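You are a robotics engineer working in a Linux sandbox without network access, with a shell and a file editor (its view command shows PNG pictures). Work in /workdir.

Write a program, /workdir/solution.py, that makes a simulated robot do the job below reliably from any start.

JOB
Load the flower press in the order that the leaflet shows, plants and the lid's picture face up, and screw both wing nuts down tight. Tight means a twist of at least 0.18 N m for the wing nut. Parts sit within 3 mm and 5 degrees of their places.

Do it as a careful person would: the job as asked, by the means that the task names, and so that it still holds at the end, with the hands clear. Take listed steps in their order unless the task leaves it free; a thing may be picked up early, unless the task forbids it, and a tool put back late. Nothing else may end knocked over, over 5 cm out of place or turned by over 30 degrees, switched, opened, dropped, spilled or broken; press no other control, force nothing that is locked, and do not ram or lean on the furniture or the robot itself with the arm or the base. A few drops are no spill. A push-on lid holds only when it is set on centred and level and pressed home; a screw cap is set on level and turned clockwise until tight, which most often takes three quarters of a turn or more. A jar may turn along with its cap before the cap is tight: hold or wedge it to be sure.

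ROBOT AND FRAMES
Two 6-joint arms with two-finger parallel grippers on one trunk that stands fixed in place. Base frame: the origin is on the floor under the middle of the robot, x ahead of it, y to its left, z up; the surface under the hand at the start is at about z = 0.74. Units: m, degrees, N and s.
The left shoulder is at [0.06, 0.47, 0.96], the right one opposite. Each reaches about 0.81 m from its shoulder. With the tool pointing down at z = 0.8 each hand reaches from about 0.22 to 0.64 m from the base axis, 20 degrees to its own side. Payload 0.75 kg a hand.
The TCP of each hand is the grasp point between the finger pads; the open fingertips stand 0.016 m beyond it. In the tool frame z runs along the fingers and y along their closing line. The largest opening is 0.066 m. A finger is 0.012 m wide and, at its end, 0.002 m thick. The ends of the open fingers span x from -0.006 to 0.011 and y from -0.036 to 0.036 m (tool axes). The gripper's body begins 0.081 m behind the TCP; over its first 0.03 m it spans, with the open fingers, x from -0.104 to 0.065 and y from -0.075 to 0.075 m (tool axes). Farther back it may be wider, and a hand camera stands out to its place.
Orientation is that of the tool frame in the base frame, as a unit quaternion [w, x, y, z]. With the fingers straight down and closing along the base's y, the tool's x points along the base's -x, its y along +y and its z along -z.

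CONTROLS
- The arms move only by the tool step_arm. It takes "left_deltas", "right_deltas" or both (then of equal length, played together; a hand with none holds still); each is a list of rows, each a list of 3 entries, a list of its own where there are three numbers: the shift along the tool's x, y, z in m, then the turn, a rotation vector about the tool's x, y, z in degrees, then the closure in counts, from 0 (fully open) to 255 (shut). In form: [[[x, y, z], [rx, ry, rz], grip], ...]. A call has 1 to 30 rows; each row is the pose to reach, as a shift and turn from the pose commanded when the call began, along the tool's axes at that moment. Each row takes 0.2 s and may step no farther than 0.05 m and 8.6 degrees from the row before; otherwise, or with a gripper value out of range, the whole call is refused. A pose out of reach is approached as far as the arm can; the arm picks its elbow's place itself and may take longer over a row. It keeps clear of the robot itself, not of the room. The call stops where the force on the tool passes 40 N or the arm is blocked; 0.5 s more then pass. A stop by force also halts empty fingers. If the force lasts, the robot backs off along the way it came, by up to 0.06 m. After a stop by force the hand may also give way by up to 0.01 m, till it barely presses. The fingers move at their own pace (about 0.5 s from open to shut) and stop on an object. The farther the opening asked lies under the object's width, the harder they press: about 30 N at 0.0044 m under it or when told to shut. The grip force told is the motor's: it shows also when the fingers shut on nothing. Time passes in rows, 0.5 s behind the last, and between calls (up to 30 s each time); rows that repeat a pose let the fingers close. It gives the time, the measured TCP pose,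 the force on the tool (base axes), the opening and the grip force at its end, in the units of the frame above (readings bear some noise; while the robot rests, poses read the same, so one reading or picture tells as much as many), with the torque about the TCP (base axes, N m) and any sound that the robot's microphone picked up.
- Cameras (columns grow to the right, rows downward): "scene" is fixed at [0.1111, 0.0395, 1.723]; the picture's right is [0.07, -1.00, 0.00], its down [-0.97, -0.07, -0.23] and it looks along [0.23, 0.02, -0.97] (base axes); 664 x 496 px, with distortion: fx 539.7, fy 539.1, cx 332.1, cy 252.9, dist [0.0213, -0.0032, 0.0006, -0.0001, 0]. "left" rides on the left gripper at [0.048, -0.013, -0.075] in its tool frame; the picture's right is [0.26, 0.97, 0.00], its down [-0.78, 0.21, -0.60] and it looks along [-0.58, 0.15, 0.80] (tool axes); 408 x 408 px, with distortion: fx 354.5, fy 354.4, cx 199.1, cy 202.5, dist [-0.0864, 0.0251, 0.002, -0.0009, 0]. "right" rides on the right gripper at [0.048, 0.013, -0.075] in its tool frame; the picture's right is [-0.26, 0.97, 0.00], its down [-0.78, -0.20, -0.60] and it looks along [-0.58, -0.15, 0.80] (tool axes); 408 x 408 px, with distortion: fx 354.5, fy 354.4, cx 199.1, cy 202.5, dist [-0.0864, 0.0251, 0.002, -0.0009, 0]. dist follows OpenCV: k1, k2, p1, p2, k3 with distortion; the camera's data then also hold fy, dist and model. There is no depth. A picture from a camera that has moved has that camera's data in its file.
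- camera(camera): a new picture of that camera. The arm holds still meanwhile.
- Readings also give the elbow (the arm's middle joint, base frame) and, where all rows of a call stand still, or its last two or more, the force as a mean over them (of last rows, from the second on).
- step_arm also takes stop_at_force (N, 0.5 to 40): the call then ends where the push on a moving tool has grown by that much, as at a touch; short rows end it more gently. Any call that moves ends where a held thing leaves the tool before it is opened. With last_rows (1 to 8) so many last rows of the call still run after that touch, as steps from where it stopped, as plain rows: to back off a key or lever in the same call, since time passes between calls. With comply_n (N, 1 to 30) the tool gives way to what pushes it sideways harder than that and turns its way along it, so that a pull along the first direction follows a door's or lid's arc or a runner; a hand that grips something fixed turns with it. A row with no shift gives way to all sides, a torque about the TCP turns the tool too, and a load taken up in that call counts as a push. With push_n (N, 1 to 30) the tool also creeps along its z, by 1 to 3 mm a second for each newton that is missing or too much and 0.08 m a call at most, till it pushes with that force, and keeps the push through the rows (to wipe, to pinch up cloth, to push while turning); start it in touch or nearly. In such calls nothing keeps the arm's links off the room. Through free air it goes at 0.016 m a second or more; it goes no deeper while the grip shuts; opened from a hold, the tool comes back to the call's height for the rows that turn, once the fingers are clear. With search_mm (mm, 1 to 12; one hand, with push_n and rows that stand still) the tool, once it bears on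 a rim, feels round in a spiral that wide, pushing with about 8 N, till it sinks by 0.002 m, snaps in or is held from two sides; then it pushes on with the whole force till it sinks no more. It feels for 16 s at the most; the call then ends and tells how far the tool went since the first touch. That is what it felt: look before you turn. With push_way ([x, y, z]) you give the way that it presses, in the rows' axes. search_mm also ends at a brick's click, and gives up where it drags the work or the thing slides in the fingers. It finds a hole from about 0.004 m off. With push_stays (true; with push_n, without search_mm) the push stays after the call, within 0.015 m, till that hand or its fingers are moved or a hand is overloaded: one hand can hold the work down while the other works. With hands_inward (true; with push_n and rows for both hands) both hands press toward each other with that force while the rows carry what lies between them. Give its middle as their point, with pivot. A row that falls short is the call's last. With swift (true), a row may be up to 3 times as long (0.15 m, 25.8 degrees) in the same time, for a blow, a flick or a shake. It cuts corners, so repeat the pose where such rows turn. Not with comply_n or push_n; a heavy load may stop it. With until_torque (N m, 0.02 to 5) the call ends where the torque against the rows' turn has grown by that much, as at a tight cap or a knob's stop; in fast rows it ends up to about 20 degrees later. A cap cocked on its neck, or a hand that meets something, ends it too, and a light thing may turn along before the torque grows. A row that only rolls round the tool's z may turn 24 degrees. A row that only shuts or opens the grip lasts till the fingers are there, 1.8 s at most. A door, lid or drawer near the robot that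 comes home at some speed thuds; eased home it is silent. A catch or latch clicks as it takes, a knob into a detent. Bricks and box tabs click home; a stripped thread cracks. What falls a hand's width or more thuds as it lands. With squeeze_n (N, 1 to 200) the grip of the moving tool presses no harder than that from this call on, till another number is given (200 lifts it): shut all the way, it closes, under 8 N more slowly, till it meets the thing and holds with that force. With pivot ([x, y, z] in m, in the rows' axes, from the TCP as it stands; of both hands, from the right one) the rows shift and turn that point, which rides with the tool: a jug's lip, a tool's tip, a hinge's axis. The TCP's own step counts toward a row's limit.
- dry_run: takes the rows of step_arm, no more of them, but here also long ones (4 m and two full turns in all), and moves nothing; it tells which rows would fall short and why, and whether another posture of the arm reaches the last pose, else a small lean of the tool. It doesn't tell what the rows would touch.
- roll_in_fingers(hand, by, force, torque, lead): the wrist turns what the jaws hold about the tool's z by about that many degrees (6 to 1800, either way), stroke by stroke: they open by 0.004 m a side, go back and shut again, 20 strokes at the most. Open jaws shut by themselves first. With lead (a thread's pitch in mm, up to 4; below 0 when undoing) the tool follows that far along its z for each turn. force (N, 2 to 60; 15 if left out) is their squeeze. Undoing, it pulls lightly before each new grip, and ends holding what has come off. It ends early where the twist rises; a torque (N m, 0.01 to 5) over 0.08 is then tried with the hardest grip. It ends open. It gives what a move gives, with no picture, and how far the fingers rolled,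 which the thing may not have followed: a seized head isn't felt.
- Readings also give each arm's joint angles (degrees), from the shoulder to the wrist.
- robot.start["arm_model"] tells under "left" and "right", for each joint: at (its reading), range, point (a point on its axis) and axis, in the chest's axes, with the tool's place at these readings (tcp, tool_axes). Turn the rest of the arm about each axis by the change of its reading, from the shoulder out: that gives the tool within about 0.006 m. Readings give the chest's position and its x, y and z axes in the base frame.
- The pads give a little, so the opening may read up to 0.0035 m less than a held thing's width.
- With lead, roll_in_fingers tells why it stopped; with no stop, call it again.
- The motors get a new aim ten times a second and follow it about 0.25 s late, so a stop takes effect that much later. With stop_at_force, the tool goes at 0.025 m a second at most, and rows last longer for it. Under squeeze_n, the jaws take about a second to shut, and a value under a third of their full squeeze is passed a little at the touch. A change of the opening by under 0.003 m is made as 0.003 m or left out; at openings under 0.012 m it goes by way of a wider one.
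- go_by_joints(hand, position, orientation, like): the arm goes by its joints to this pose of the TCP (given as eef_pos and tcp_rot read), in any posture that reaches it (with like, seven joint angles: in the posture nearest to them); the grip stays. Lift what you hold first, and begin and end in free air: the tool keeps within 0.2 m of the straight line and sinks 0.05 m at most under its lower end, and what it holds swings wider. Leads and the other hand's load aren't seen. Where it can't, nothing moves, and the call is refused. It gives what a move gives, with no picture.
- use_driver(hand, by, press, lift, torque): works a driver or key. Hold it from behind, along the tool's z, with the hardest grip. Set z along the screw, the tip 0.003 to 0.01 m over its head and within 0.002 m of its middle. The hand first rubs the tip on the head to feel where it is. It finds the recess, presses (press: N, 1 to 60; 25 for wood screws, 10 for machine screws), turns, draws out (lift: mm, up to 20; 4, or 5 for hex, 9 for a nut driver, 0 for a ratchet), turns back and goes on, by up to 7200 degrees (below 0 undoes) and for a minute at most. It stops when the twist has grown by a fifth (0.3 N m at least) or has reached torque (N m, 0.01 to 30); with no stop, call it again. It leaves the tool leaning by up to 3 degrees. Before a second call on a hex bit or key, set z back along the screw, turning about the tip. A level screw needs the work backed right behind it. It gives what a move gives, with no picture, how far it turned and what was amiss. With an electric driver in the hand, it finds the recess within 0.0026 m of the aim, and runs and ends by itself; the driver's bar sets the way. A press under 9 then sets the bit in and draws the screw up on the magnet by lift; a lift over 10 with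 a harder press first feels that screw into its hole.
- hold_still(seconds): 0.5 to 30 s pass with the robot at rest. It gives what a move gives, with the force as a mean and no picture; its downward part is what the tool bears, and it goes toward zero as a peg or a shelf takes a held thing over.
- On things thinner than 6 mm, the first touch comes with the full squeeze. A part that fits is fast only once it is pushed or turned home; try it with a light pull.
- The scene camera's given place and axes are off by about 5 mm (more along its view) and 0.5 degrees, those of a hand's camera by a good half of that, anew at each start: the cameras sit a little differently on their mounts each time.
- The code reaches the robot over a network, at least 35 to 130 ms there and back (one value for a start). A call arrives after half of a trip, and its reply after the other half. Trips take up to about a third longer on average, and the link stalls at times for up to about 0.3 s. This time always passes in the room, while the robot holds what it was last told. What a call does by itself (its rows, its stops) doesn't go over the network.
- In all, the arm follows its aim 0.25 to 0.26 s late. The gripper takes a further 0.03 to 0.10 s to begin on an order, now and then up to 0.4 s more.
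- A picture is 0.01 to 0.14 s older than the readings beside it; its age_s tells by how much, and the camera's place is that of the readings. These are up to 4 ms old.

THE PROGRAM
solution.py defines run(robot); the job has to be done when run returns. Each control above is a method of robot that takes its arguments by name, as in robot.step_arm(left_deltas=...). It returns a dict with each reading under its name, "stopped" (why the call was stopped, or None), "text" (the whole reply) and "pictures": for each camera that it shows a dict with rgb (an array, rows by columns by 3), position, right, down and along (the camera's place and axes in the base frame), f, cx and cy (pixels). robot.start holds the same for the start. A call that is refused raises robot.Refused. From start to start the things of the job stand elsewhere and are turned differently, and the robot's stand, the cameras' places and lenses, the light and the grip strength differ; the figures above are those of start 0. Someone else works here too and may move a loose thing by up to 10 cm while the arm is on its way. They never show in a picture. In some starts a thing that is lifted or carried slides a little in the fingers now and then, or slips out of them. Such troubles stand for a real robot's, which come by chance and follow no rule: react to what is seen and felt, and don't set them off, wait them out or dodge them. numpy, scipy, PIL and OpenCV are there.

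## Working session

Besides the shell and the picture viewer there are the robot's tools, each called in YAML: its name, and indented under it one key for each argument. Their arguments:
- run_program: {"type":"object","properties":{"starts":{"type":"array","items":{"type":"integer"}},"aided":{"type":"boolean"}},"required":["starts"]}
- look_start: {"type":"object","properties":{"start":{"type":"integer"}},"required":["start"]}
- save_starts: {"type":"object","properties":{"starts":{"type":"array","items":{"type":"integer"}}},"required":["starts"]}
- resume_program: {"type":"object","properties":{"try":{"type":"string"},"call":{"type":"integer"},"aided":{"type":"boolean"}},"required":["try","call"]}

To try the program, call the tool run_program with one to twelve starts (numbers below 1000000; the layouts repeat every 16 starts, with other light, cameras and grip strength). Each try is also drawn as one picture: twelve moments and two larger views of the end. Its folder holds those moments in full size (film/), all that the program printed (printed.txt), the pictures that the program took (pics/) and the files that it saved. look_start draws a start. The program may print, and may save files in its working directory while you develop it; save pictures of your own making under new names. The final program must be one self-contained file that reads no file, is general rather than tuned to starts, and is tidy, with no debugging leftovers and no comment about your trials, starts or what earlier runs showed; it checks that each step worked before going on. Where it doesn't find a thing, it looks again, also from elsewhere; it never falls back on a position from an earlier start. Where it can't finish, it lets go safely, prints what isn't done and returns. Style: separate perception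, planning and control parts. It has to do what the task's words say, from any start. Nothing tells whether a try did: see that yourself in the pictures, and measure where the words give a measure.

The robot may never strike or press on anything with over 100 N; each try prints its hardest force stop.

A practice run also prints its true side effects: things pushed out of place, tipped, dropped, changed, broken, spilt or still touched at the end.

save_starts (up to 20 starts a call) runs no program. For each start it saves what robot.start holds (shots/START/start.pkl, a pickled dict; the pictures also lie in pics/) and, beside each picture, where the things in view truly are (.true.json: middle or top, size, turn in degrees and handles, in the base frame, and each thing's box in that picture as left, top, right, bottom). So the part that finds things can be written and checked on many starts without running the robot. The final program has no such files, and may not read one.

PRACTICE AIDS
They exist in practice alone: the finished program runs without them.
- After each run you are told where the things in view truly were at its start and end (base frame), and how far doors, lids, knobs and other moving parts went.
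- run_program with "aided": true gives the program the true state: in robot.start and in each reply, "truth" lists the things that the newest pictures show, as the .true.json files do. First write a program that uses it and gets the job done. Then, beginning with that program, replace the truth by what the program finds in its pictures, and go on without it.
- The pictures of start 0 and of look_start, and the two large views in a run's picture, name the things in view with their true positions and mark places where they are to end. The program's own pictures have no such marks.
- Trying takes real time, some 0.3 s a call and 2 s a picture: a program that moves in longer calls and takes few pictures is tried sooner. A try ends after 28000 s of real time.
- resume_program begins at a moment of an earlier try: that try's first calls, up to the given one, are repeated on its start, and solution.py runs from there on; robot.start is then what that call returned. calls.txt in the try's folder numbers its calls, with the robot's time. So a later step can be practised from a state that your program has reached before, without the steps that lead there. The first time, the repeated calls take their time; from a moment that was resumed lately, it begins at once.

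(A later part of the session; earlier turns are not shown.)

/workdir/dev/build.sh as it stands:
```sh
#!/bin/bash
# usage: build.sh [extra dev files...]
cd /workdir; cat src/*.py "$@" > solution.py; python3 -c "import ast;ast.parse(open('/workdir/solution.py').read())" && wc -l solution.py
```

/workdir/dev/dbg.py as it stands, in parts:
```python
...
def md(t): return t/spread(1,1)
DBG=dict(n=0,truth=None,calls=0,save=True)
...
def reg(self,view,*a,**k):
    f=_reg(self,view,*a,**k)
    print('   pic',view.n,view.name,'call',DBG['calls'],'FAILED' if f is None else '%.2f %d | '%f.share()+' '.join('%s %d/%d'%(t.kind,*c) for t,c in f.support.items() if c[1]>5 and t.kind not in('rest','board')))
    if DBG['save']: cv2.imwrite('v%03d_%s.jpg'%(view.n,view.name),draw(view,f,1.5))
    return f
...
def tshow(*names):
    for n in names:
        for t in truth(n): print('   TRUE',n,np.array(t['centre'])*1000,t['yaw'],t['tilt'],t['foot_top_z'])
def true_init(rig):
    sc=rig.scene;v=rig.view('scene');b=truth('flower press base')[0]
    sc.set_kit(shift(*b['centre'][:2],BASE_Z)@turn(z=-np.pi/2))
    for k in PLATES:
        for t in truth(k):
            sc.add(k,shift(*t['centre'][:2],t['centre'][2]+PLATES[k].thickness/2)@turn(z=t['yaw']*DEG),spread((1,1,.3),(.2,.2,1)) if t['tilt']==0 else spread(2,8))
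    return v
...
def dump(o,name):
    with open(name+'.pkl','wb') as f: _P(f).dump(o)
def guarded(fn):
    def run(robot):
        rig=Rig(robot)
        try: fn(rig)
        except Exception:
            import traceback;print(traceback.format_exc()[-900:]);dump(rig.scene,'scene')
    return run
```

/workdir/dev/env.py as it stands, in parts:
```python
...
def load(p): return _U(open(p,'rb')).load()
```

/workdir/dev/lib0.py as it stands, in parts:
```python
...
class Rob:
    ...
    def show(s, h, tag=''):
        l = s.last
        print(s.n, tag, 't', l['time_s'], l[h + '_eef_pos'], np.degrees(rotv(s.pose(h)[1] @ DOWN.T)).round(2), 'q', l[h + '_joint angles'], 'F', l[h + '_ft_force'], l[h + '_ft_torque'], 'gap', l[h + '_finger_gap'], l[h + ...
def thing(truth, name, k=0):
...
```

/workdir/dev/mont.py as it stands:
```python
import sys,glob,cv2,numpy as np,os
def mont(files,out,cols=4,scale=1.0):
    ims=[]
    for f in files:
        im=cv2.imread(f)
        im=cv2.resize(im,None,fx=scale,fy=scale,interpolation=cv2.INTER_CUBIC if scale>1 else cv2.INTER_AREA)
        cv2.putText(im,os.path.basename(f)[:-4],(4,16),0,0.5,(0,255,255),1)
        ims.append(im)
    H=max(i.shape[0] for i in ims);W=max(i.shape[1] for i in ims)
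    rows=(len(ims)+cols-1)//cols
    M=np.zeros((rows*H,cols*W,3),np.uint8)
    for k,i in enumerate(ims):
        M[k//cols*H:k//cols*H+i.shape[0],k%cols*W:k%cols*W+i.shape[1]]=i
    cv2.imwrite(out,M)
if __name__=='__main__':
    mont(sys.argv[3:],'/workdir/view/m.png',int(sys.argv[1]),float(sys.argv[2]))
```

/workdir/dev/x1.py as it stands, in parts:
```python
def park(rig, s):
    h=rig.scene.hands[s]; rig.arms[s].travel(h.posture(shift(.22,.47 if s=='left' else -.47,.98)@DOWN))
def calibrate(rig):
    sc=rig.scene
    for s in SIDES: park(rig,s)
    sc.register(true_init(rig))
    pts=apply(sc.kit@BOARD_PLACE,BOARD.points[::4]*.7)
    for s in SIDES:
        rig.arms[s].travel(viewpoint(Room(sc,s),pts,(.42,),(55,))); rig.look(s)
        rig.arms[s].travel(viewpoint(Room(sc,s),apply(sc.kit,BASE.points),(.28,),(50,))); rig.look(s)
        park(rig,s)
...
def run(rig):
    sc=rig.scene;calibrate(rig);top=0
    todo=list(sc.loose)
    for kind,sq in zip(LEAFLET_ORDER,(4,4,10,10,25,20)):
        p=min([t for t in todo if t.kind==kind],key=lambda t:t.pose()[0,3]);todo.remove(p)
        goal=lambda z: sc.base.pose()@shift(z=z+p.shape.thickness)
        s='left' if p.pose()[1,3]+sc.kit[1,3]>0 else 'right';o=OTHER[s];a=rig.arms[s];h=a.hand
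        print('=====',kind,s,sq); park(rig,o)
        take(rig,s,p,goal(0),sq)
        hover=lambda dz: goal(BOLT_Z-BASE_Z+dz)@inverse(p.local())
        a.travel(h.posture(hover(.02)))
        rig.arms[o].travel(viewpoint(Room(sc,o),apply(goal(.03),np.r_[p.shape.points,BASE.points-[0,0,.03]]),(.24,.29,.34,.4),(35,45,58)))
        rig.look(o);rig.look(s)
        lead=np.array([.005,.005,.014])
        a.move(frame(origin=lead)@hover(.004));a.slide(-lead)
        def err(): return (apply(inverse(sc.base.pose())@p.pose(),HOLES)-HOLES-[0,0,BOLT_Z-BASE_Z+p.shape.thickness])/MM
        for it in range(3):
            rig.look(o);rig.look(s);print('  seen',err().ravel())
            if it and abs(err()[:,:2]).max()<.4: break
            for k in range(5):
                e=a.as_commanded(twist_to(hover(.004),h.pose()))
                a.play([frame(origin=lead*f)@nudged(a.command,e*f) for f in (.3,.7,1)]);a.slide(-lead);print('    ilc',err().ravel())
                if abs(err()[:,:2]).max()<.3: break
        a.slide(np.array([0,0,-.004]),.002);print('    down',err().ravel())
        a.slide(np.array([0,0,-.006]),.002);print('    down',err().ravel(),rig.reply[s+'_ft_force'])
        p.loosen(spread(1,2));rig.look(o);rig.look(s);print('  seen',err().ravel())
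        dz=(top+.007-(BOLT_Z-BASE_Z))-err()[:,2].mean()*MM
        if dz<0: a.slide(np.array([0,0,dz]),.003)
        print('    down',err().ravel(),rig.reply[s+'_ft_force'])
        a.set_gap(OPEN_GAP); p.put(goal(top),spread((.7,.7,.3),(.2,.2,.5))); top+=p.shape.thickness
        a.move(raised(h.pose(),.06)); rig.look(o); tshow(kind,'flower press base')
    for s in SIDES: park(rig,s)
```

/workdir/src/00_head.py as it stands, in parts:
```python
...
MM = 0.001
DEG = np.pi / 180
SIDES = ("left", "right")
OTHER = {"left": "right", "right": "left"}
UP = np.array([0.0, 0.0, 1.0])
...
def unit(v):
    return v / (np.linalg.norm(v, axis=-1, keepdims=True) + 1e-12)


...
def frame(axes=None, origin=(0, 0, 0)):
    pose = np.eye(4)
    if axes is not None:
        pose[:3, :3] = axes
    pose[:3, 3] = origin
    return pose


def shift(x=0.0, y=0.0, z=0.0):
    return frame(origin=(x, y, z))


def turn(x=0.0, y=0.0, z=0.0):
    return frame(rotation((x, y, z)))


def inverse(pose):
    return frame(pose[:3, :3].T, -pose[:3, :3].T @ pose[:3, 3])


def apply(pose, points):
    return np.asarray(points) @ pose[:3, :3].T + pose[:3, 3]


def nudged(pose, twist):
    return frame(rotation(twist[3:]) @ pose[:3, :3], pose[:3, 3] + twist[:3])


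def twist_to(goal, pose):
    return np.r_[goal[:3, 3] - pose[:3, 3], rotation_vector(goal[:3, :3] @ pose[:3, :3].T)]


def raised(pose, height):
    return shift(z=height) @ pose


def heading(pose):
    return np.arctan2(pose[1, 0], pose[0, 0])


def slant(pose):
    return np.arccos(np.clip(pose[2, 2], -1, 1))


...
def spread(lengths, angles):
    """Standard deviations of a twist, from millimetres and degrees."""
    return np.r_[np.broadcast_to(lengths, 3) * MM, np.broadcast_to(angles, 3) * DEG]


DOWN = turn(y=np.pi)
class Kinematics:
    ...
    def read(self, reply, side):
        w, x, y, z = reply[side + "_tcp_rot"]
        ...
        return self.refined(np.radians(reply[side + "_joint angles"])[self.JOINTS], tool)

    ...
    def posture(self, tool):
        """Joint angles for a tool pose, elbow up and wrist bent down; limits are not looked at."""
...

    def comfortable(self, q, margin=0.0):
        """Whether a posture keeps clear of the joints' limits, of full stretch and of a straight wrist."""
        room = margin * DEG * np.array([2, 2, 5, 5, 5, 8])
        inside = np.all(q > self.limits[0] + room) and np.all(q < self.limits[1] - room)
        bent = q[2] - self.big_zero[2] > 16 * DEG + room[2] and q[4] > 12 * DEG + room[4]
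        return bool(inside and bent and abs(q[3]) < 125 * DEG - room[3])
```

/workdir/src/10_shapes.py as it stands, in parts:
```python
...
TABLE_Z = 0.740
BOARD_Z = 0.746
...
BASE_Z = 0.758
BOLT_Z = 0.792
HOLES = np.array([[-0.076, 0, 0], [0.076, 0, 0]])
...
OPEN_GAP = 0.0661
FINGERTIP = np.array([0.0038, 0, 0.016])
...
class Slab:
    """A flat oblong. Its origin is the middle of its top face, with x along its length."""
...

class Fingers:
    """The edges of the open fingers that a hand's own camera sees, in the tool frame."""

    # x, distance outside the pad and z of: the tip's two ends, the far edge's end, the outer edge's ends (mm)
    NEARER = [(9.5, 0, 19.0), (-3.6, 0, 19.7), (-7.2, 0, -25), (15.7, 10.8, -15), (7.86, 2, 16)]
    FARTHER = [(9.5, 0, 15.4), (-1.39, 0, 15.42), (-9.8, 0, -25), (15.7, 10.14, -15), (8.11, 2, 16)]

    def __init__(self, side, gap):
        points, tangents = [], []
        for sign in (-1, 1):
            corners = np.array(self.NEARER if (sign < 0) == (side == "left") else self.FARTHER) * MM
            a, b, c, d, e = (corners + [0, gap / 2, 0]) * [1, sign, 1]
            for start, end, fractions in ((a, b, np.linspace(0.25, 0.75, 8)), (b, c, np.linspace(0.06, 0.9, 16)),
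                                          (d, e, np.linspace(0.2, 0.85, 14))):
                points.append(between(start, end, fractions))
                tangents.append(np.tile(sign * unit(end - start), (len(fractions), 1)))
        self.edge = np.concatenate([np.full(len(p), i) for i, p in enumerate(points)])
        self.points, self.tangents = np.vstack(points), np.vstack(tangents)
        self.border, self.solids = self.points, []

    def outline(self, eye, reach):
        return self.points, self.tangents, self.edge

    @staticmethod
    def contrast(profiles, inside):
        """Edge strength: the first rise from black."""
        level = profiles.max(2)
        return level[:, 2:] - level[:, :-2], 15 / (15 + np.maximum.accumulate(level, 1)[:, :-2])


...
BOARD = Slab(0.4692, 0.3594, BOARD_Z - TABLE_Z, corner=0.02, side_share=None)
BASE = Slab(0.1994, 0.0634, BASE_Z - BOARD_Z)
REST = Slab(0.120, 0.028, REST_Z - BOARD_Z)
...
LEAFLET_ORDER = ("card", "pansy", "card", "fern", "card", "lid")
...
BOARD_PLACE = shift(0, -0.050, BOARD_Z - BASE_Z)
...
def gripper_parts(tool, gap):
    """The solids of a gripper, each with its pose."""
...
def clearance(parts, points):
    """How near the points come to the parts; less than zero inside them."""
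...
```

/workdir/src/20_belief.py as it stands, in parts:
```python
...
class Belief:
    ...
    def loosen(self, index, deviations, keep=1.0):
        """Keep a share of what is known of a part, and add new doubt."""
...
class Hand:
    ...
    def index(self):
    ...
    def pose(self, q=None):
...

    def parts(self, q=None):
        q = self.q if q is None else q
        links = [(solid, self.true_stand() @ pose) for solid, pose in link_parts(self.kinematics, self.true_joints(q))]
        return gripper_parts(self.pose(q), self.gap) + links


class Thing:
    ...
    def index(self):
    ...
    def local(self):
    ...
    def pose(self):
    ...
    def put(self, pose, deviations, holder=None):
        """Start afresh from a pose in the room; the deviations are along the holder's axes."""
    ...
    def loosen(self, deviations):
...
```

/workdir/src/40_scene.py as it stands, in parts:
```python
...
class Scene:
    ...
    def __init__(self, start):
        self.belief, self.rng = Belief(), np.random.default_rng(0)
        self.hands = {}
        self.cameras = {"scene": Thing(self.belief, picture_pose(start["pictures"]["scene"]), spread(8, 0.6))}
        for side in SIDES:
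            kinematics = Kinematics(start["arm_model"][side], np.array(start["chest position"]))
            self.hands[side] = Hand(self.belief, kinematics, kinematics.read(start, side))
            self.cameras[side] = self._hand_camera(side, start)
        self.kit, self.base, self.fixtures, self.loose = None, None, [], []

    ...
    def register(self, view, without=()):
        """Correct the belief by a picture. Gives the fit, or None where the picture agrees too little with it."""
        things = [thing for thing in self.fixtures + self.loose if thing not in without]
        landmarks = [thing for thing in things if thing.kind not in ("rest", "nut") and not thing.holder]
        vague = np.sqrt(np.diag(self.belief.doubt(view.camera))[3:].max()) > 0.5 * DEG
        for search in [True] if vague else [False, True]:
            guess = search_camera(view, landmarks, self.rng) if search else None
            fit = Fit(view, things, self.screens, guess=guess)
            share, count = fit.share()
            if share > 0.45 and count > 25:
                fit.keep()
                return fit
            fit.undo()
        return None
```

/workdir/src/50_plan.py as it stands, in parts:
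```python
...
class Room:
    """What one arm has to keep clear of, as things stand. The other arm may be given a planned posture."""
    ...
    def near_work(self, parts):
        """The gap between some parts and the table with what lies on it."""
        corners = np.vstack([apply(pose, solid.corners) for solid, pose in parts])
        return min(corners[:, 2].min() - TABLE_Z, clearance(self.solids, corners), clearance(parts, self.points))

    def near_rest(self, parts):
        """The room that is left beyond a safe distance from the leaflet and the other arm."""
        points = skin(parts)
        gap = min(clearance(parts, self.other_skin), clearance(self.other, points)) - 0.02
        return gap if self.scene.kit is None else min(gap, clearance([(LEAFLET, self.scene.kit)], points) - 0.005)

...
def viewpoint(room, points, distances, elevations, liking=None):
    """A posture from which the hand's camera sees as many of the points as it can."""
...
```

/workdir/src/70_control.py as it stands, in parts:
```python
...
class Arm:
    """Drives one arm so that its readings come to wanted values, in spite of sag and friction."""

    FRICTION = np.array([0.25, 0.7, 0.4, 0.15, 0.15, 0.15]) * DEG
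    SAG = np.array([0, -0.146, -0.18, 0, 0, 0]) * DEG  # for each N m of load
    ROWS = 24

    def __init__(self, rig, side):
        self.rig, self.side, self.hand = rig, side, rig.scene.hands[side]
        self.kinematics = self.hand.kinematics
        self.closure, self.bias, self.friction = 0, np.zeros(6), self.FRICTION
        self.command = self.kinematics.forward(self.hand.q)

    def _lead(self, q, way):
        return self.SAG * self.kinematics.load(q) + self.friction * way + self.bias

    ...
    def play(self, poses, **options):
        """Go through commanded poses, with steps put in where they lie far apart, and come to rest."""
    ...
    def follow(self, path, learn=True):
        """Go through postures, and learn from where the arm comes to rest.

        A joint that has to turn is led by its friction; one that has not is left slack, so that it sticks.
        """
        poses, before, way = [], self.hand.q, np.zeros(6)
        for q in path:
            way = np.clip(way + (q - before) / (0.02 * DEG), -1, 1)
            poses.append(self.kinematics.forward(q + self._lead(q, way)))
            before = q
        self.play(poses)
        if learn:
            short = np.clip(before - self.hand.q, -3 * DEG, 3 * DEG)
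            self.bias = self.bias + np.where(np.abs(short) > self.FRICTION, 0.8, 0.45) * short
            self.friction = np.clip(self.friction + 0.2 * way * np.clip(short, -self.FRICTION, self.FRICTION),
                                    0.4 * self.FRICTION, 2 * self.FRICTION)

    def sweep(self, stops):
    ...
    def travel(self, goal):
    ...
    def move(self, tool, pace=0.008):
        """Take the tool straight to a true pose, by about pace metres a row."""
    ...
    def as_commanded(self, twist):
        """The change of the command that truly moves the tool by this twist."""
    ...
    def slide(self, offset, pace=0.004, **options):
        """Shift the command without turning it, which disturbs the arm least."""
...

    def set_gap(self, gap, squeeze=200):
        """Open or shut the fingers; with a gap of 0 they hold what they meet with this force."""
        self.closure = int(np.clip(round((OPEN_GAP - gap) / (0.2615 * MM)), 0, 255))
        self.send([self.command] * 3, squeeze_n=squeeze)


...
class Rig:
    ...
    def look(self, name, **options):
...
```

run_program:
  starts: [3]
  aided: true

```text
start 3: the program ran to its end; ended at 231 s after 209 calls; force stops 0; side effects: none; picture: runs/017_start3/film.png
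truly, at the start (base frame, m): flower press base middle [0.455, 0.105, 0.769], turned -90.0 degrees; corrugated card middle [0.28, 0.22, 0.757], turned -89.0 degrees; pansy blotter middle [0.28, -0.01, 0.756], turned -91.0 degrees; corrugated card middle [0.368, 0.22, 0.757], turned -91.0 degrees; fern blotter middle [0.368, -0.01, 0.756], turned -89.0 degrees; corrugated card middle [0.54, 0.22, 0.757], turned -89.0 degrees; flower press lid middle [0.54, -0.01, 0.761], turned -91.0 degrees; wing nut middle [0.36, 0.347, 0.747], turned 72.0 degrees; wing nut middle [0.452, -0.123, 0.753], turned 6.0 degrees; flower press board middle [0.405, 0.105, 0.747], turned -90.0 degrees; flower press leaflet middle [0.69, 0.105, 0.873], turned -90.0 degrees
truly, at the end (base frame, m): flower press base middle [0.455, 0.105, 0.769], turned -90.0 degrees; corrugated card middle [0.28, 0.22, 0.757], turned -89.0 degrees; pansy blotter middle [0.28, -0.01, 0.756], turned -91.0 degrees; corrugated card middle [0.368, 0.22, 0.757], turned -91.0 degrees; fern blotter middle [0.368, -0.01, 0.756], turned -89.0 degrees; corrugated card middle [0.54, 0.22, 0.757], turned -89.0 degrees; flower press lid middle [0.54, -0.01, 0.761], turned -91.0 degrees; wing nut middle [0.36, 0.347, 0.747], turned 72.0 degrees; wing nut middle [0.452, -0.123, 0.753], turned 6.0 degrees; flower press board middle [0.405, 0.105, 0.747], turned -90.0 degrees; flower press leaflet middle [0.69, 0.105, 0.873], turned -90.0 degrees
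  t.02 sd [0.01 0.04 0.08 0.01 0.01 0.02] swing [ 0.    0.01 -0.02  0.    0.01 -0.01] mean [ 0.11 -0.66 -0.93 -0.17 -0.05  0.04]
   t.3 sd [0.02 0.03 0.03 0.01 0.04 0.01] swing [ 0.01  0.01 -0.01 -0.   -0.01  0.  ] mean [ 0.15 -0.52 -1.14 -0.16 -0.08  0.04]
    t1 sd [0.01 0.03 0.06 0.01 0.07 0.03] swing [ 0.01  0.01 -0.01 -0.   -0.01 -0.01] mean [ 0.2  -0.43 -1.25 -0.17 -0.06  0.01]
   t1h sd [0.01 0.01 0.07 0.   0.09 0.  ] swing [ 0.   -0.01  0.02  0.   -0.03  0.  ] mean [ 0.24 -0.33 -1.35 -0.18 -0.06  0.01]
  r.02 sd [0.   0.01 0.02 0.   0.05 0.01] swing [-0.   -0.    0.    0.    0.   -0.01] mean [ 0.27 -0.31 -1.25 -0.17 -0.12 -0.02]
   r.2 sd [0.01 0.01 0.02 0.   0.01 0.  ] swing [0. 0. 0. 0. 0. 0.] mean [ 0.26 -0.28 -1.29 -0.16 -0.09 -0.04]
  r.2h sd [0.01 0.01 0.02 0.   0.01 0.  ] swing [ 0.   -0.    0.01  0.   -0.01  0.  ] mean [ 0.26 -0.25 -1.33 -0.16 -0.09 -0.04]
    r2 sd [0.01 0.02 0.08 0.09 0.19 0.16] swing [-0.    0.   -0.02 -0.03  0.08 -1.15] mean [ 0.28 -0.2  -1.43 -0.15  0.2   0.87]
   r2h sd [0.01 0.03 0.07 0.1  0.16 0.21] swing [-0.    0.01 -0.03 -0.06 -0.05 -1.38] mean [ 0.26 -0.14 -1.58 -0.15  0.26  0.86]
r2back sd [0.01 0.02 0.04 0.08 0.22 0.09] swing [-0.   -0.01  0.01  0.02 -0.02 -0.81] mean [ 0.27 -0.13 -1.43 -0.16  0.1  -0.13]
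  hold sd [0.01 0.02 0.05 0.01 0.03 0.05] swing [-0.    0.   -0.   -0.   -0.01  0.01] mean [ 0.26 -0.09 -1.6  -0.17  0.33 -0.39]
    t5 sd [0.01 0.03 0.11 0.   0.08 0.01] swing [ 0.01  0.01  0.49  0.   -0.44  0.  ] mean [ 0.42  0.37 -2.32 -0.18  0.77  0.02]
t5slow sd [0.01 0.02 0.15 0.02 0.09 0.01] swing [ 0.01 -0.02  0.37  0.   -0.34  0.01] mean [ 0.45  0.42 -2.46 -0.19  0.83  0.03]
```

```bash
cd /workdir/runs/017_start3; python3 -c "
import pickle,numpy as np
np.set_printoptions(precision=2,suppress=True,linewidth=200)
L=pickle.load(open('L.pkl','rb'));z=L['t.02'][0]
for n in ('t.02','t1','r2','hold','t5'):
    print(n);print((L[n]-z).T[[1,2,4,5]])
"; head -5 calls.txt | cut -c1-250
```

```text
t.02
[[ 0.    0.01 -0.    0.02  0.03  0.02  0.04  0.04  0.06  0.07  0.08  0.08  0.09  0.11  0.11  0.14]
 [ 0.   -0.02  0.   -0.06 -0.08 -0.08 -0.1  -0.11 -0.15 -0.16 -0.19 -0.19 -0.2  -0.22 -0.22 -0.26]
 [ 0.   -0.01 -0.06 -0.03 -0.04 -0.04 -0.05 -0.05 -0.04 -0.04 -0.05 -0.05 -0.06 -0.08 -0.08 -0.05]
 [ 0.   -0.07 -0.07 -0.07 -0.07 -0.12 -0.12 -0.12 -0.12 -0.12 -0.12 -0.12 -0.12 -0.12 -0.12 -0.11]]
t1
[[ 0.24  0.25  0.25  0.26  0.26  0.28  0.29  0.3   0.31  0.32  0.31  0.31  0.32  0.32  0.32  0.32]
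 [-0.35 -0.36 -0.36 -0.37 -0.38 -0.41 -0.42 -0.44 -0.49 -0.5  -0.48 -0.49 -0.51 -0.52 -0.53 -0.53]
 [-0.15 -0.16 -0.16 -0.17 -0.07 -0.06 -0.   -0.01  0.02  0.02 -0.01 -0.02 -0.02 -0.09  0.01  0.01]
 [-0.09 -0.08 -0.08 -0.08 -0.08 -0.15 -0.15 -0.15 -0.15 -0.15 -0.15 -0.15 -0.15 -0.15 -0.16 -0.15]]
r2
[[ 0.47  0.5   0.53  0.5   0.52  0.53  0.51  0.53  0.49  0.54  0.55  0.55  0.53  0.55  0.56  0.51]
 [-0.52 -0.57 -0.58 -0.53 -0.58 -0.56 -0.57 -0.6  -0.59 -0.62 -0.64 -0.76 -0.68 -0.72 -0.74 -0.7 ]
 [-0.05  0.31  0.13 -0.    0.03  0.3   0.35  0.29  0.32  0.01  0.05  0.68  0.18  0.17  0.16  0.34]
 [ 1.38  0.11  1.17 -0.01  1.11  0.03  1.17  0.01  1.3   0.38  1.49  0.2   1.5   0.1   1.37  0.33]]
hold
[[ 0.6   0.6   0.6   0.61  0.62  0.62  0.62  0.63  0.63  0.63  0.64  0.65  0.65  0.65  0.66  0.64]
 [-0.69 -0.71 -0.72 -0.73 -0.76 -0.78 -0.78 -0.8  -0.8  -0.8  -0.84 -0.85 -0.85 -0.85 -0.85 -0.81]
 [ 0.31  0.31  0.31  0.3   0.34  0.34  0.34  0.33  0.33  0.33  0.38  0.37  0.37  0.37  0.37  0.32]
 [-0.61 -0.61 -0.61 -0.61 -0.54 -0.54 -0.54 -0.49 -0.49 -0.49 -0.49 -0.49 -0.49 -0.49 -0.49 -0.49]]
t5
[[ 0.97  0.94  1.03  1.08  1.09  1.08  1.12  1.13  1.12  1.13  1.14  1.15  1.14  1.14  1.11  1.13]
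 [-1.81 -1.18 -1.8  -1.26 -1.88 -1.18 -1.95 -1.41 -1.7  -1.38 -1.62 -1.16 -1.8  -1.3  -1.6  -1.2 ]
 [ 1.    0.42  0.93  0.54  1.02  0.48  1.05  0.64  1.01  0.65  0.94  0.48  1.14  0.64  0.96  0.5 ]
 [-0.1  -0.13 -0.14 -0.13 -0.13 -0.12 -0.13 -0.12 -0.13 -0.12 -0.12 -0.13 -0.13 -0.13 -0.12 -0.12]]
1 5.0 s step_arm
2 5.8 s step_arm
3 6.5 s step_arm
4 7.3 s step_arm
5 8.1 s step_arm
```

```bash
cd /workdir; python3 - <<'EOF'
p='/workdir/src/70_control.py';s=open(p).read()
s=s.replace("FRICTION = np.array([0.25, 0.7, 0.4, 0.15, 0.15, 0.15]) * DEG","FRICTION = np.array([0.25, 0.7, 0.45, 0.15, 0.2, 0.25]) * DEG")
s=s.replace('''        self.closure, self.bias, self.friction = 0, np.zeros(6), self.FRICTION
''','''        self.closure, self.bias = 0, np.zeros(6)
''')
s=s.replace('''self.friction * way + self.bias''','''self.FRICTION * way + self.bias''')
s=s.replace('''            self.bias = self.bias + np.where(np.abs(short) > self.FRICTION, 0.8, 0.45) * short
            self.friction = np.clip(self.friction + 0.2 * way * np.clip(short, -self.FRICTION, self.FRICTION),
                                    0.4 * self.FRICTION, 2 * self.FRICTION)
''','''            self.bias += np.where(np.abs(short) > self.FRICTION, 0.8, 0.45) * short
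''')
s=s.replace('''    def set_gap(''','''    def home_in(self, tool, points, within=0.35 * MM):
        """Come down on a true pose until some points of the tool frame stand right over their places.

        Friction leaves the joints the same way behind after the same approach, so each approach corrects the last.
        """
        outward = unit((tool[:3, 3] - self.kinematics.shoulder) * [1, 1, 0])
        aside = 0.005 * outward + 0.009 * np.cross(UP, outward)
        approach = [aside + 0.016 * UP] * 2 + [0.4 * aside + 0.016 * UP] + [h * UP for h in (0.016, 0.012, 0.007, 0.003, 0.001, 0)]
        for attempt in range(10):
            error = twist_to(tool, self.hand.pose())
            misses = apply(tool, points) - apply(self.hand.pose(), points)
            if attempt and np.linalg.norm(misses[:, :2], axis=1).max() < within * (1 + 0.1 * attempt) \\
                    and np.abs(misses[:, 2]).max() < 0.0015 * (1 + 0.1 * attempt):
                return
            turning = np.abs(misses - misses.mean(0)).max(0) > np.array([0.5, 0.5, 2.5]) * within
            if not turning.any() and np.linalg.norm(error[3:]) < DEG:
                error = np.r_[misses.mean(0), 0, 0, 0]
            change = self.as_commanded(error * (1.0 if np.abs(misses).max() > 1.5 * MM else 0.65))
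            goal = nudged(self.command, change * (1 if error[3:].any() else [1, 1, 1, 0, 0, 0]))
            if error[3:].any():
                self.play([raised(self.command, 0.012), raised(goal, 0.016)])
            self.play([frame(origin=offset) @ goal for offset in [0.012 * UP] + approach])

    def set_gap(''')
open(p,'w').write(s)
p='/workdir/dev/x1.py';s=open(p).read()
a=s.index("        lead=np.array");b=s.index("        a.set_gap(OPEN_GAP)")
s=s[:a]+'''        def err(): return (apply(inverse(sc.base.pose())@p.pose(),HOLES)-HOLES-[0,0,BOLT_Z-BASE_Z+p.shape.thickness])/MM
        a.move(hover(.007))
        for it in range(3):
            c0=DBG['calls'];a.home_in(hover(.0035),apply(p.local(),HOLES));print('  homed',DBG['calls']-c0,err().ravel())
            rig.look(o);rig.look(s);print('  seen',err().ravel())
            if abs(err()[:,:2]).max()<.5: break
        a.slide(np.array([0,0,-.004-err()[:,2].mean()*MM]),.002);print('    down',err().ravel(),rig.reply[s+'_ft_force'])
        p.loosen(spread(1,2));sc.base.loosen(spread((.5,.5,0),(0,0,.2)));rig.look(o);rig.look(s);print('  seen',err().ravel())
        dz=(top+.007-(BOLT_Z-BASE_Z))-err()[:,2].mean()*MM
        if dz<0: a.slide(np.array([0,0,dz]),.003)
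        print('    down',err().ravel(),rig.reply[s+'_ft_force'])
'''+s[b:]
s=s.replace("a.move(raised(h.pose(),.06)); rig.look(o); tshow(kind,'flower press base')","a.move(raised(h.pose(),.06)); sc.base.loosen(spread((1,1,0),(0,0,.4))); rig.look(o); tshow('flower press base');print('  base',md(twist_to(sc.base.pose(),sc.kit)))")
s=s.replace("(4,4,10,10,25,20)","(5,4,5,4,8,15)")
s=s.replace("        s='left' if p.pose()[1,3]+sc.kit[1,3]>0 else 'right'","        s='left' if p.pose()[1,3]+sc.kit[1,3]>0 else 'right'")
s=s.replace("    for s in SIDES: park(rig,s)\nEOF","")
open(p,'w').write(s)
EOF
sed -i "s/^    print('   pic'/    if f is None or DBG.get('v'): print('   pic'/" dev/dbg.py
dev/build.sh dev/dbg.py dev/x1.py; python3 - <<'EOF'
import json
for s in range(16):
    T=json.load(open(f'/workdir/shots/{s}/pics/000_scene.true.json'))['things']
    b=[t for t in T if t['name']=='flower press base'];l=[t for t in T if 'lid' in t['name']]
    print(s,b and b[0]['centre'][:2],l and (l[0]['centre'],l[0]['yaw']),[(t['centre'],t['yaw'],t['tilt']) for t in T if t['name']=='wing nut'])
EOF
```

```text
1251 solution.py
0 [0.455, 0.105] ([0.332, 0.013, 0.763], 58.0) [([0.458, 0.309, 0.753], -91.0, 96), ([0.544, -0.11, 0.753], 91.0, 118)]
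1 [0.505, 0.155] ([0.59, 0.04, 0.761], -91.0) [([0.429, 0.397, 0.747], -40.0, 96), ([0.495, 0.001, 0.753], -77.0, 96)]
2 [0.505, 0.055] ([0.59, -0.06, 0.761], -91.0) [([0.421, 0.308, 0.747], 55.0, 96), ([0.478, -0.185, 0.747], -142.0, 96)]
3 [0.455, 0.105] ([0.54, -0.01, 0.761], -91.0) [([0.36, 0.347, 0.747], 72.0, 96), ([0.452, -0.123, 0.753], 6.0, 122)]
4 [0.555, 0.055] ([0.429, -0.068, 0.763], 93.0) [([0.563, 0.256, 0.753], 86.0, 96), ([0.537, -0.142, 0.753], 125.0, 118)]
5 [0.455, 0.155] ([0.369, -0.03, 0.761], 93.0) [([0.457, 0.373, 0.753], 48.0, 118), ([0.459, -0.091, 0.747], 128.0, 96)]
6 [0.505, 0.205] ([0.59, 0.09, 0.761], -91.0) [([0.514, 0.338, 0.753], -130.0, 118), ([0.446, -0.043, 0.747], 105.0, 96)]
7 [0.505, 0.105] ([0.368, -0.004, 0.763], 123.0) [([0.5, 0.261, 0.753], 49.0, 96), ([0.512, -0.145, 0.747], -98.0, 96)]
8 [0.501, 0.112] ([0.372, -0.108, 0.756], 29.0) [([0.473, 0.252, 0.753], 78.0, 118), ([0.509, -0.127, 0.747], -146.0, 96)]
9 [0.505, 0.055] ([0.59, -0.06, 0.761], -91.0) [([0.506, 0.301, 0.748], -156.0, 123), ([0.477, -0.198, 0.747], -70.0, 96)]
10 [0.455, 0.105] ([0.54, -0.01, 0.761], -91.0) [([0.468, 0.3, 0.753], -134.0, 118), ([0.369, -0.138, 0.747], 134.0, 96)]
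11 [0.505, 0.055] ([0.59, -0.06, 0.761], -91.0) [([0.482, 0.272, 0.753], -45.0, 118), ([0.526, -0.159, 0.753], 53.0, 118)]
12 [0.5, 0.074] ([0.404, -0.075, 0.763], 1.0) [([0.528, 0.207, 0.753], -89.0, 96), ([0.529, -0.127, 0.753], 102.0, 118)]
13 [0.505, 0.055] ([0.373, -0.149, 0.758], -168.0) [([0.451, 0.318, 0.747], 171.0, 96), ([0.557, -0.21, 0.747], -164.0, 96)]
14 [0.455, 0.205] ([0.451, -0.005, 0.752], 65.0) [([0.461, 0.443, 0.752], 122.0, 132), ([0.344, -0.022, 0.753], -168.0, 118)]
15 [0.555, 0.205] ([0.418, 0.103, 0.763], 179.0) [([0.483, 0.45, 0.747], -69.0, 96), ([0.58, -0.034, 0.748], -161.0, 89)]
```

run_program:
  starts: [6]
  aided: true

```text
start 6: the program ran to its end; ended at 421 s after 219 calls; force stops 0; side effects: none; picture: runs/018_start6/film.png
truly, at the start (base frame, m): flower press base middle [0.505, 0.205, 0.769], turned -90.0 degrees; corrugated card middle [0.33, 0.32, 0.757], turned -89.0 degrees; pansy blotter middle [0.33, 0.09, 0.756], turned -91.0 degrees; corrugated card middle [0.418, 0.32, 0.757], turned -91.0 degrees; fern blotter middle [0.418, 0.09, 0.756], turned -89.0 degrees; corrugated card middle [0.59, 0.32, 0.757], turned -89.0 degrees; flower press lid middle [0.59, 0.09, 0.761], turned -91.0 degrees; wing nut middle [0.514, 0.338, 0.753], turned -130.0 degrees; wing nut middle [0.446, -0.043, 0.747], turned 105.0 degrees; flower press board middle [0.455, 0.205, 0.747], turned -90.0 degrees; flower press leaflet middle [0.74, 0.205, 0.873], turned -90.0 degrees
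truly, at the end (base frame, m): flower press base middle [0.502, 0.206, 0.769], turned -90.0 degrees; corrugated card middle [0.501, 0.205, 0.766], turned -90.0 degrees; fern blotter middle [0.503, 0.206, 0.769], turned -90.0 degrees; corrugated card middle [0.502, 0.207, 0.772], turned -90.0 degrees; flower press lid middle [0.59, 0.09, 0.761], turned -91.0 degrees; wing nut middle [0.514, 0.338, 0.753], turned -130.0 degrees; wing nut middle [0.446, -0.043, 0.747], turned 105.0 degrees; flower press board middle [0.455, 0.205, 0.747], turned -90.0 degrees; flower press leaflet middle [0.74, 0.205, 0.873], turned -90.0 degrees
 base [505. 205. 769.] -90.0 0 [0.746, 0.792]
  base [-1.69  0.03 -0.02 -0.   -0.    0.33]
===== card left 5
grip cost 3.468328762683183
grasp err [-1.04  1.32 -0.1   0.22  0.28  0.28]
grasp err [-1.22  1.28 -0.04  0.28  0.28  0.29]
gap 0.0554 6.5
in hand [-1.51  0.56 -1.33 -0.5  -0.37  0.15] 0.0554
  homed 13 [ 0.04  0.11  4.07  0.04 -0.25  3.91]
  seen [ 0.25 -0.12  4.14  0.24 -0.43  3.9 ]
    down [ 0.6   0.3  -3.25  0.59 -0.   -3.29] [1.2, 0.6, -0.1]
  seen [ 0.91  0.43 -2.28  0.9   0.26 -4.12]
    down [  1.17   0.42 -21.05   1.16   0.2  -23.03] [0.3, 0.2, 0.0]
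   TRUE flower press base [504. 205. 769.] -90.0 0 [0.746, 0.792]
  base [-0.4   1.04 -0.02 -0.01 -0.    0.34]
===== fern left 4
grip cost 2.113412090910316
grasp err [ 0.65  1.3  -1.36  0.22  0.03  0.17]
grasp err [ 0.45  1.16 -1.37  0.27  0.03  0.12]
gap 0.0558 3.9
in hand [-1.65  0.62 -2.18 -0.02 -0.76 -0.02] 0.0558
   TRUE fern [417.  91. 814.] -89.0 1 [0.812, 0.815]
  homed 2 [-0.17 -0.3   2.49 -0.18 -0.22  3.62]
  seen [ 0.08 -0.64  2.5   0.08 -0.45  3.38]
  homed 3 [ 0.13 -0.03  3.41  0.13  0.13  4.03]
  seen [ 0.15 -0.06  3.51  0.15  0.16  4.16]
    down [ 0.32  0.51 -3.76  0.32  0.69 -2.98] [0.4, -0.2, 1.8]
  seen [ 0.87  0.21 -3.66  0.87  0.4  -2.93]
    down [  1.05   0.12 -17.01   1.05   0.29 -16.03] [0.6, -0.4, 1.4]
   TRUE flower press base [502. 205. 769.] -90.0 0 [0.746, 0.792]
  base [-1.67  1.52 -0.01 -0.01 -0.    0.14]
===== card left 8
grip cost 3.686565509897389
grasp err [ 0.98 -0.99  1.34 -0.12 -0.42  0.04]
grasp err [ 1.02 -0.75  1.09 -0.08 -0.45  0.05]
gap 0.0554 9.1
in hand [ 0.51  0.58  0.33  0.5   0.23 -0.05] 0.0554
  homed 9 [0.12 0.11 3.63 0.12 0.01 3.65]
  seen [0.53 0.35 3.22 0.53 0.17 3.22]
  homed 1 [-0.3   0.22  3.18 -0.3   0.06  2.87]
  seen [-0.08  0.24  3.01 -0.08  0.06  2.84]
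    down [ 0.13  0.66 -0.11  0.13  0.52 -0.15] [0.1, 0.0, 8.1]
  seen [ 0.52  1.24 -0.19  0.52  1.23 -0.16]
    down [  1.12   0.55 -18.13   1.12   0.55 -17.98] [1.0, 0.0, 0.1]
   TRUE flower press base [502. 206. 769.] -90.0 0 [0.746, 0.792]
  base [-6.18  2.22 -0.01 -0.01 -0.    0.11]
===== lid left 15
Traceback (most recent call last):
  File "solution.py", line 1189, in run
    try: fn(rig)
         ~~^^^^^
  File "solution.py", line 1233, in run
    take(rig,s,p,goal(0),sq)
    ~~~~^^^^^^^^^^^^^^^^^^^^
  File "solution.py", line 1217, in take
    c,g=min(opts,key=lambda o:o[0]);print('grip cost',c)
        ~~~^^^^^^^^^^^^^^^^^^^^^^^^
ValueError: min() iterable argument is empty
```

```bash
cd /workdir/runs/018_start6; ls *.jpg | tail -14 | tr '\n' ' '; python3 ../../dev/mont.py 2 1 $(ls *right.jpg | tail -4 | sed -n '1p;3p;4p') $(ls *left.jpg | tail -3 | head -1)
```

```text
v060_left.jpg v061_left.jpg v062_left.jpg v063_left.jpg v064_left.jpg v065_right.jpg v066_left.jpg v067_right.jpg v068_left.jpg v069_right.jpg v070_left.jpg v071_right.jpg v072_left.jpg v073_right.jpg 
```

View /workdir/view/m.png

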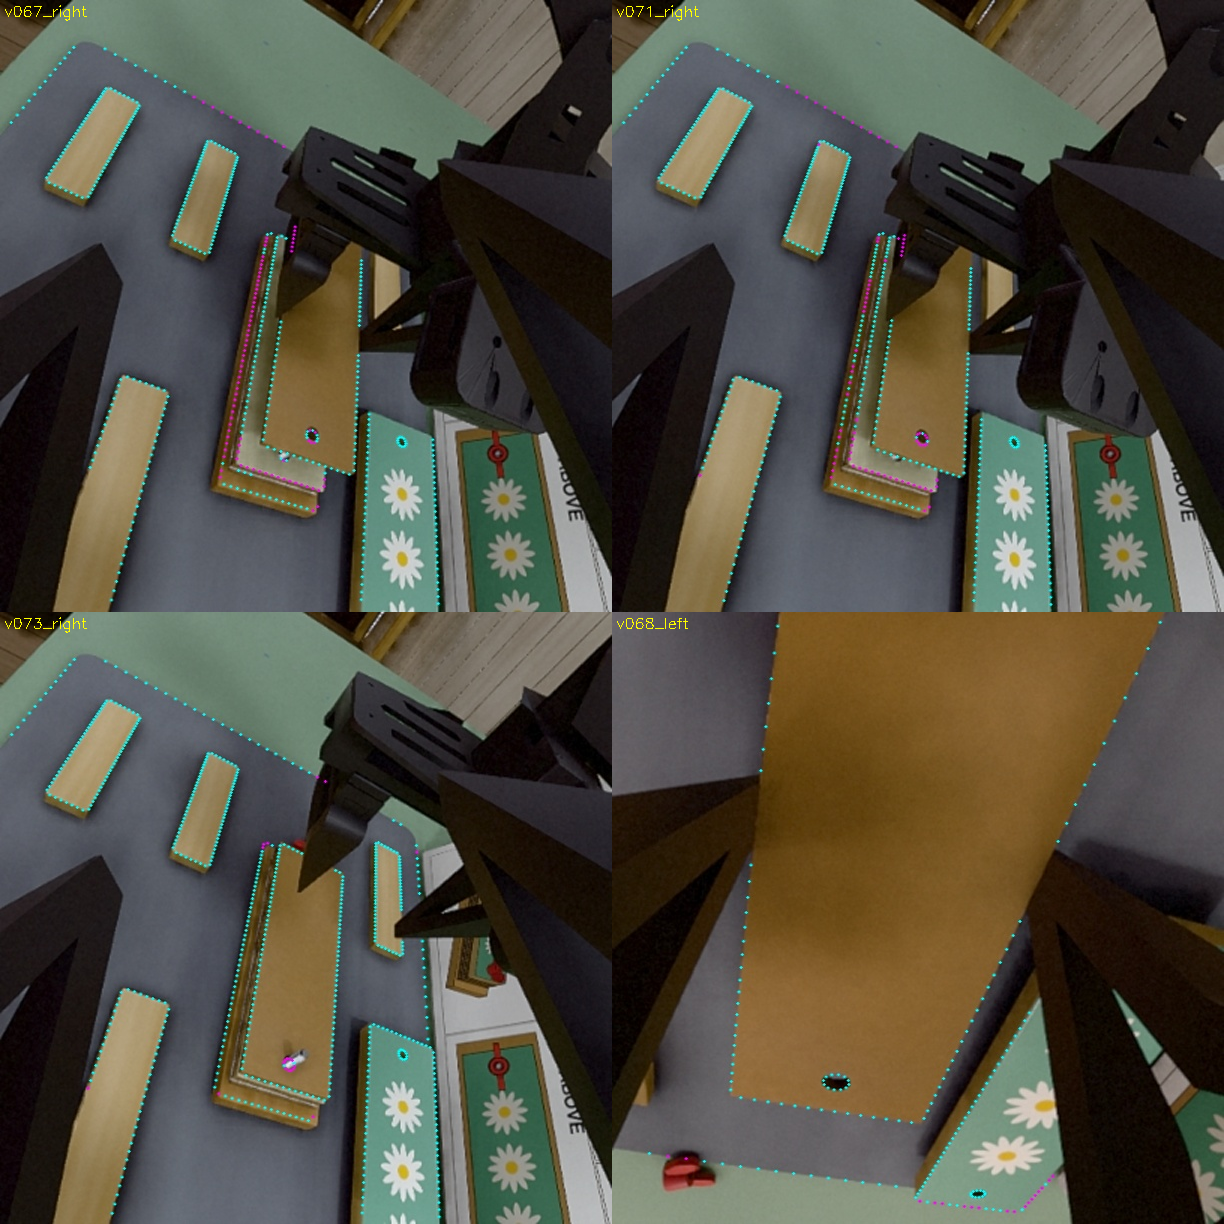

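```bash
cd /workdir; python3 - <<'EOF'
p='/workdir/src/10_shapes.py';s=open(p).read()
s=s.replace('''class Fingers:''','''class Block(Slab):
    """A wooden slab that is told from the dark board by its whole silhouette, whatever lies on it."""

    def __init__(self, length, width, thickness):
        super().__init__(length, width, thickness, side_share=1.0)

    @staticmethod
    def contrast(profiles, inside):
        """Edge strength: the last fall of the colour's warmth."""
        level = profiles[..., 0] - profiles[..., 2]
        beyond = np.pad(level, ((0, 0), (0, 4)), "edge")[:, 6:] - level.min(1, keepdims=True)
        return level[:, :-2] - level[:, 2:], 1 / (1 + (beyond / 12) ** 2)


class Fingers:''')
s=s.replace("BASE = Slab(0.1994, 0.0634, BASE_Z - BOARD_Z)","BASE = Block(0.200, 0.064, BASE_Z - BOARD_Z)")
open(p,'w').write(s)
p='/workdir/src/50_plan.py';s=open(p).read()
s=s.replace('''        return min(corners[:, 2].min() - TABLE_Z, clearance(self.solids, corners), clearance(parts, self.points))
''','''        return min(corners[:, 2].min() - TABLE_Z, clearance(self.solids, corners), clearance(parts, self.points))

    def fits(self, q, gap, fingers=MM):
        """Whether the hand can work at a posture: the fingers close to things, all else well clear."""
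        parts = self.hand.parts(q, gap)
        return self.near_work(parts[:2]) > fingers and self.near_work(parts[2:]) > 0.006 and self.near_rest(parts) > 0
''')
open(p,'w').write(s)
p='/workdir/src/20_belief.py';s=open(p).read()
s=s.replace('''    def parts(self, q=None):
        q = self.q if q is None else q''','''    def parts(self, q=None, gap=None):
        q = self.q if q is None else q''')
s=s.replace("return gripper_parts(self.pose(q), self.gap) + links","return gripper_parts(self.pose(q), self.gap if gap is None else gap) + links")
open(p,'w').write(s)
p='/workdir/src/00_head.py';s=open(p).read()
s=s.replace('''    def comfortable(self''','''    def strain(self, q):
        """How awkward a posture is: a nearly straight arm is unsteady, and a wrist near its limits is short of room."""
        return (35 * DEG / (q[2] - self.big_zero[2])) ** 2 + (20 * DEG / q[4]) ** 2 + (q[5] / (150 * DEG)) ** 4

    def comfortable(self''')
open(p,'w').write(s)
p='/workdir/src/40_scene.py';s=open(p).read()
s=s.replace("self.kit, self.base, self.fixtures, self.loose = None, None, [], []","self.kit, self.base, self.fixtures, self.loose, self.stack = None, None, [], [], []")
s=s.replace('''        things = [thing for thing in self.fixtures + self.loose if thing not in without]''','''        things = [thing for thing in self.fixtures + self.loose if thing not in list(without) + self.stack[:-1]]''')
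open(p,'w').write(s)
EOF
cat > src/55_plan_plates.py <<'EOF'


# ======================================================================================================
# Planning II: how to hold a plate
# ======================================================================================================

class Grip:
    """A way to hold a thing: the hand, the tool's pose in the thing's frame, and the pose to bring the thing to."""

    def __init__(self, side, tool, goal):
        self.side, self.tool, self.goal = side, tool, goal


def plate_grips(shape):
    """Tool poses across a plate's width, each with its cost. A lean or a place off the middle gives reach."""
    thick = shape.thickness > 0.008
    depths = [(0.010, 0), (0.007, 1)] if thick else [(shape.thickness + extra, cost) for extra, cost in
                                                     ((0.004, 0), (0.002, 1.5), (-0.0002, 5))]
    for lean, offset, half_turn, (depth, cost) in itertools.product(range(-48, 49, 8), range(-60, 61, 15),
                                                                    (0, np.pi), depths):
        tip = shift(offset * MM, 0, 0.0058 * abs(np.sin(lean * DEG)) - depth)
        yield (cost + (lean / 28) ** 2 + (offset / (30 if thick else 45)) ** 2,
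               tip @ turn(y=lean * DEG) @ turn(z=half_turn) @ DOWN @ frame(origin=-FINGERTIP))


def working_postures(hand, tool, height=0.05):
    """The postures at a pose and above it, or None if one of them is out of reach."""
    low = hand.posture(tool, margin=0.6)
    high = None if low is None else hand.posture(raised(tool, height), margin=0.0)
    return None if high is None else (low, high)


def plan_carry(scene, plate, goals):
    """The best grip with which one hand takes a plate to one of the goals, given with their costs. None if none."""
    options, start = [], plate.pose()
    for side, hand in scene.hands.items():
        for cost, tool in plate_grips(plate.shape):
            picking = working_postures(hand, start @ tool)
            for goal_cost, goal in goals if picking else ():
                placing = working_postures(hand, raised(goal @ tool, 0.006))
                if placing:
                    strain = 0.5 * hand.kinematics.strain(picking[0]) + 1.5 * hand.kinematics.strain(placing[0])
                    options.append((cost + goal_cost + strain, Grip(side, tool, goal), picking, placing))
    rooms = {side: Room(scene, side, ignore=[plate], other_arm=False) for side in SIDES}
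    for _, grip, picking, placing in sorted(options, key=lambda option: option[0]):
        room = rooms[grip.side]
        on_surface = apply(grip.tool, FINGERTIP)[2] > -plate.shape.thickness and plate.shape.thickness < 0.008
        if (room.fits(picking[0], OPEN_GAP, -0.7 * MM if on_surface else MM) and room.fits(picking[1], OPEN_GAP)
                and room.fits(placing[0], OPEN_GAP, 0)):
            return grip
    return None
EOF
cat > dev/x1.py <<'EOF'

def park(rig, s):
    h=rig.scene.hands[s]; q=h.posture(shift(.22,.47 if s=='left' else -.47,.98)@DOWN)
    if abs(q-h.q).max()>.05: rig.arms[s].travel(q)
def calibrate(rig):
    sc=rig.scene
    for s in SIDES: park(rig,s)
    sc.register(true_init(rig))
    pts=apply(sc.kit@BOARD_PLACE,BOARD.points[::4]*.7)
    for s in SIDES:
        rig.arms[s].travel(viewpoint(Room(sc,s),pts,(.42,),(55,))); rig.look(s)
        rig.arms[s].travel(viewpoint(Room(sc,s),apply(sc.kit,BASE.points),(.28,),(50,))); rig.look(s)
        park(rig,s)
def take(rig,s,p,g,squeeze):
    sc=rig.scene;a=rig.arms[s];h=a.hand
    print('grip',g[:3,3]/MM,slant(g@DOWN)/DEG)
    a.travel(h.posture(raised(p.pose()@g,.05),-1)); p.loosen(spread((2,2,.3),(.2,.2,1))); rig.look(s)
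    a.move(raised(p.pose()@g,.022)); rig.look(s)
    a.move(p.pose()@g,.004); rig.look(s); print('grasp err',md(twist_to(h.pose(),p.pose()@g)))
    a.set_gap(0,squeeze); print('gap',h.gap,rig.reply[s+'_grasp_force'])
    p.put(p.pose(),spread((1.5,1.5,1.5),(2,2,2)),h)
    rig.look(s); a.move(raised(h.pose(),.05)); p.loosen(spread(.7,1)); rig.look(s); print('in hand',md(twist_to(p.local(),inverse(g))),h.gap)
def save_state(rig,name):
    dump((rig.scene,{s:(a.command,a.bias,a.closure) for s,a in rig.arms.items()}),name);print('STATE',name,'at call',DBG['calls'])
def stack(rig):
    sc=rig.scene;calibrate(rig);top=0
    for kind,sq in zip(LEAFLET_ORDER,(7,4,7,4,7,20)):
        p=min([t for t in sc.loose if t.kind==kind and t not in sc.stack],key=lambda t:t.pose()[0,3])
        goal=lambda z: sc.base.pose()@shift(z=z+p.shape.thickness)
        t0=time.time();G=plan_carry(sc,p,[(0,goal(top))]);s=G.side;o=OTHER[s];a=rig.arms[s];h=a.hand
        print('=====',kind,s,sq,'%.1fs'%(time.time()-t0)); park(rig,o)
        take(rig,s,p,G.tool,sq)
        hover=lambda dz: goal(BOLT_Z-BASE_Z+dz)@inverse(p.local())
        a.travel(h.posture(hover(.02),-1))
        rig.arms[o].travel(viewpoint(Room(sc,o),apply(goal(.03),np.r_[p.shape.points,BASE.points-[0,0,.03]]),(.24,.29,.34,.4),(35,45,58)))
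        rig.look(o);rig.look(s)
        def err(): return (apply(inverse(sc.base.pose())@p.pose(),HOLES)-HOLES-[0,0,BOLT_Z-BASE_Z+p.shape.thickness])/MM
        a.move(hover(.007))
        for it in range(3):
            c0=DBG['calls'];a.home_in(hover(.0035),apply(p.local(),HOLES));print('  homed',DBG['calls']-c0,err().ravel())
            rig.look(o);rig.look(s);print('  seen',err().ravel())
            if abs(err()[:,:2]).max()<.5: break
        a.slide(np.array([0,0,-.004-err()[:,2].mean()*MM]),.002);print('    down',err().ravel(),rig.reply[s+'_ft_force'])
        p.loosen(spread(1,2));sc.base.loosen(spread((.5,.5,0),(0,0,.2)));rig.look(o);rig.look(s);print('  seen',err().ravel())
        dz=(top+(.002 if kind=='lid' else .007)-(BOLT_Z-BASE_Z))-err()[:,2].mean()*MM
        if dz<0: a.slide(np.array([0,0,dz]),.003)
        a.set_gap(OPEN_GAP); p.put(goal(top),spread((1.2,1.2,.2),(.1,.1,.6))); top+=p.shape.thickness; sc.stack.append(p)
        a.move(raised(h.pose(),.05)); sc.base.loosen(spread((1,1,0),(0,0,.4))); rig.look(o);rig.look(s); tshow('flower press base');print('  base',sc.base.pose()[:2,3]/MM,heading(sc.base.pose())/DEG)
    for s in SIDES: park(rig,s)
    save_state(rig,'stacked')
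EOF
cat > /tmp/r.py <<'EOF'
run=guarded(stack)
EOF
dev/build.sh dev/dbg.py dev/x1.py /tmp/r.py
```

```text
1317 solution.py
```

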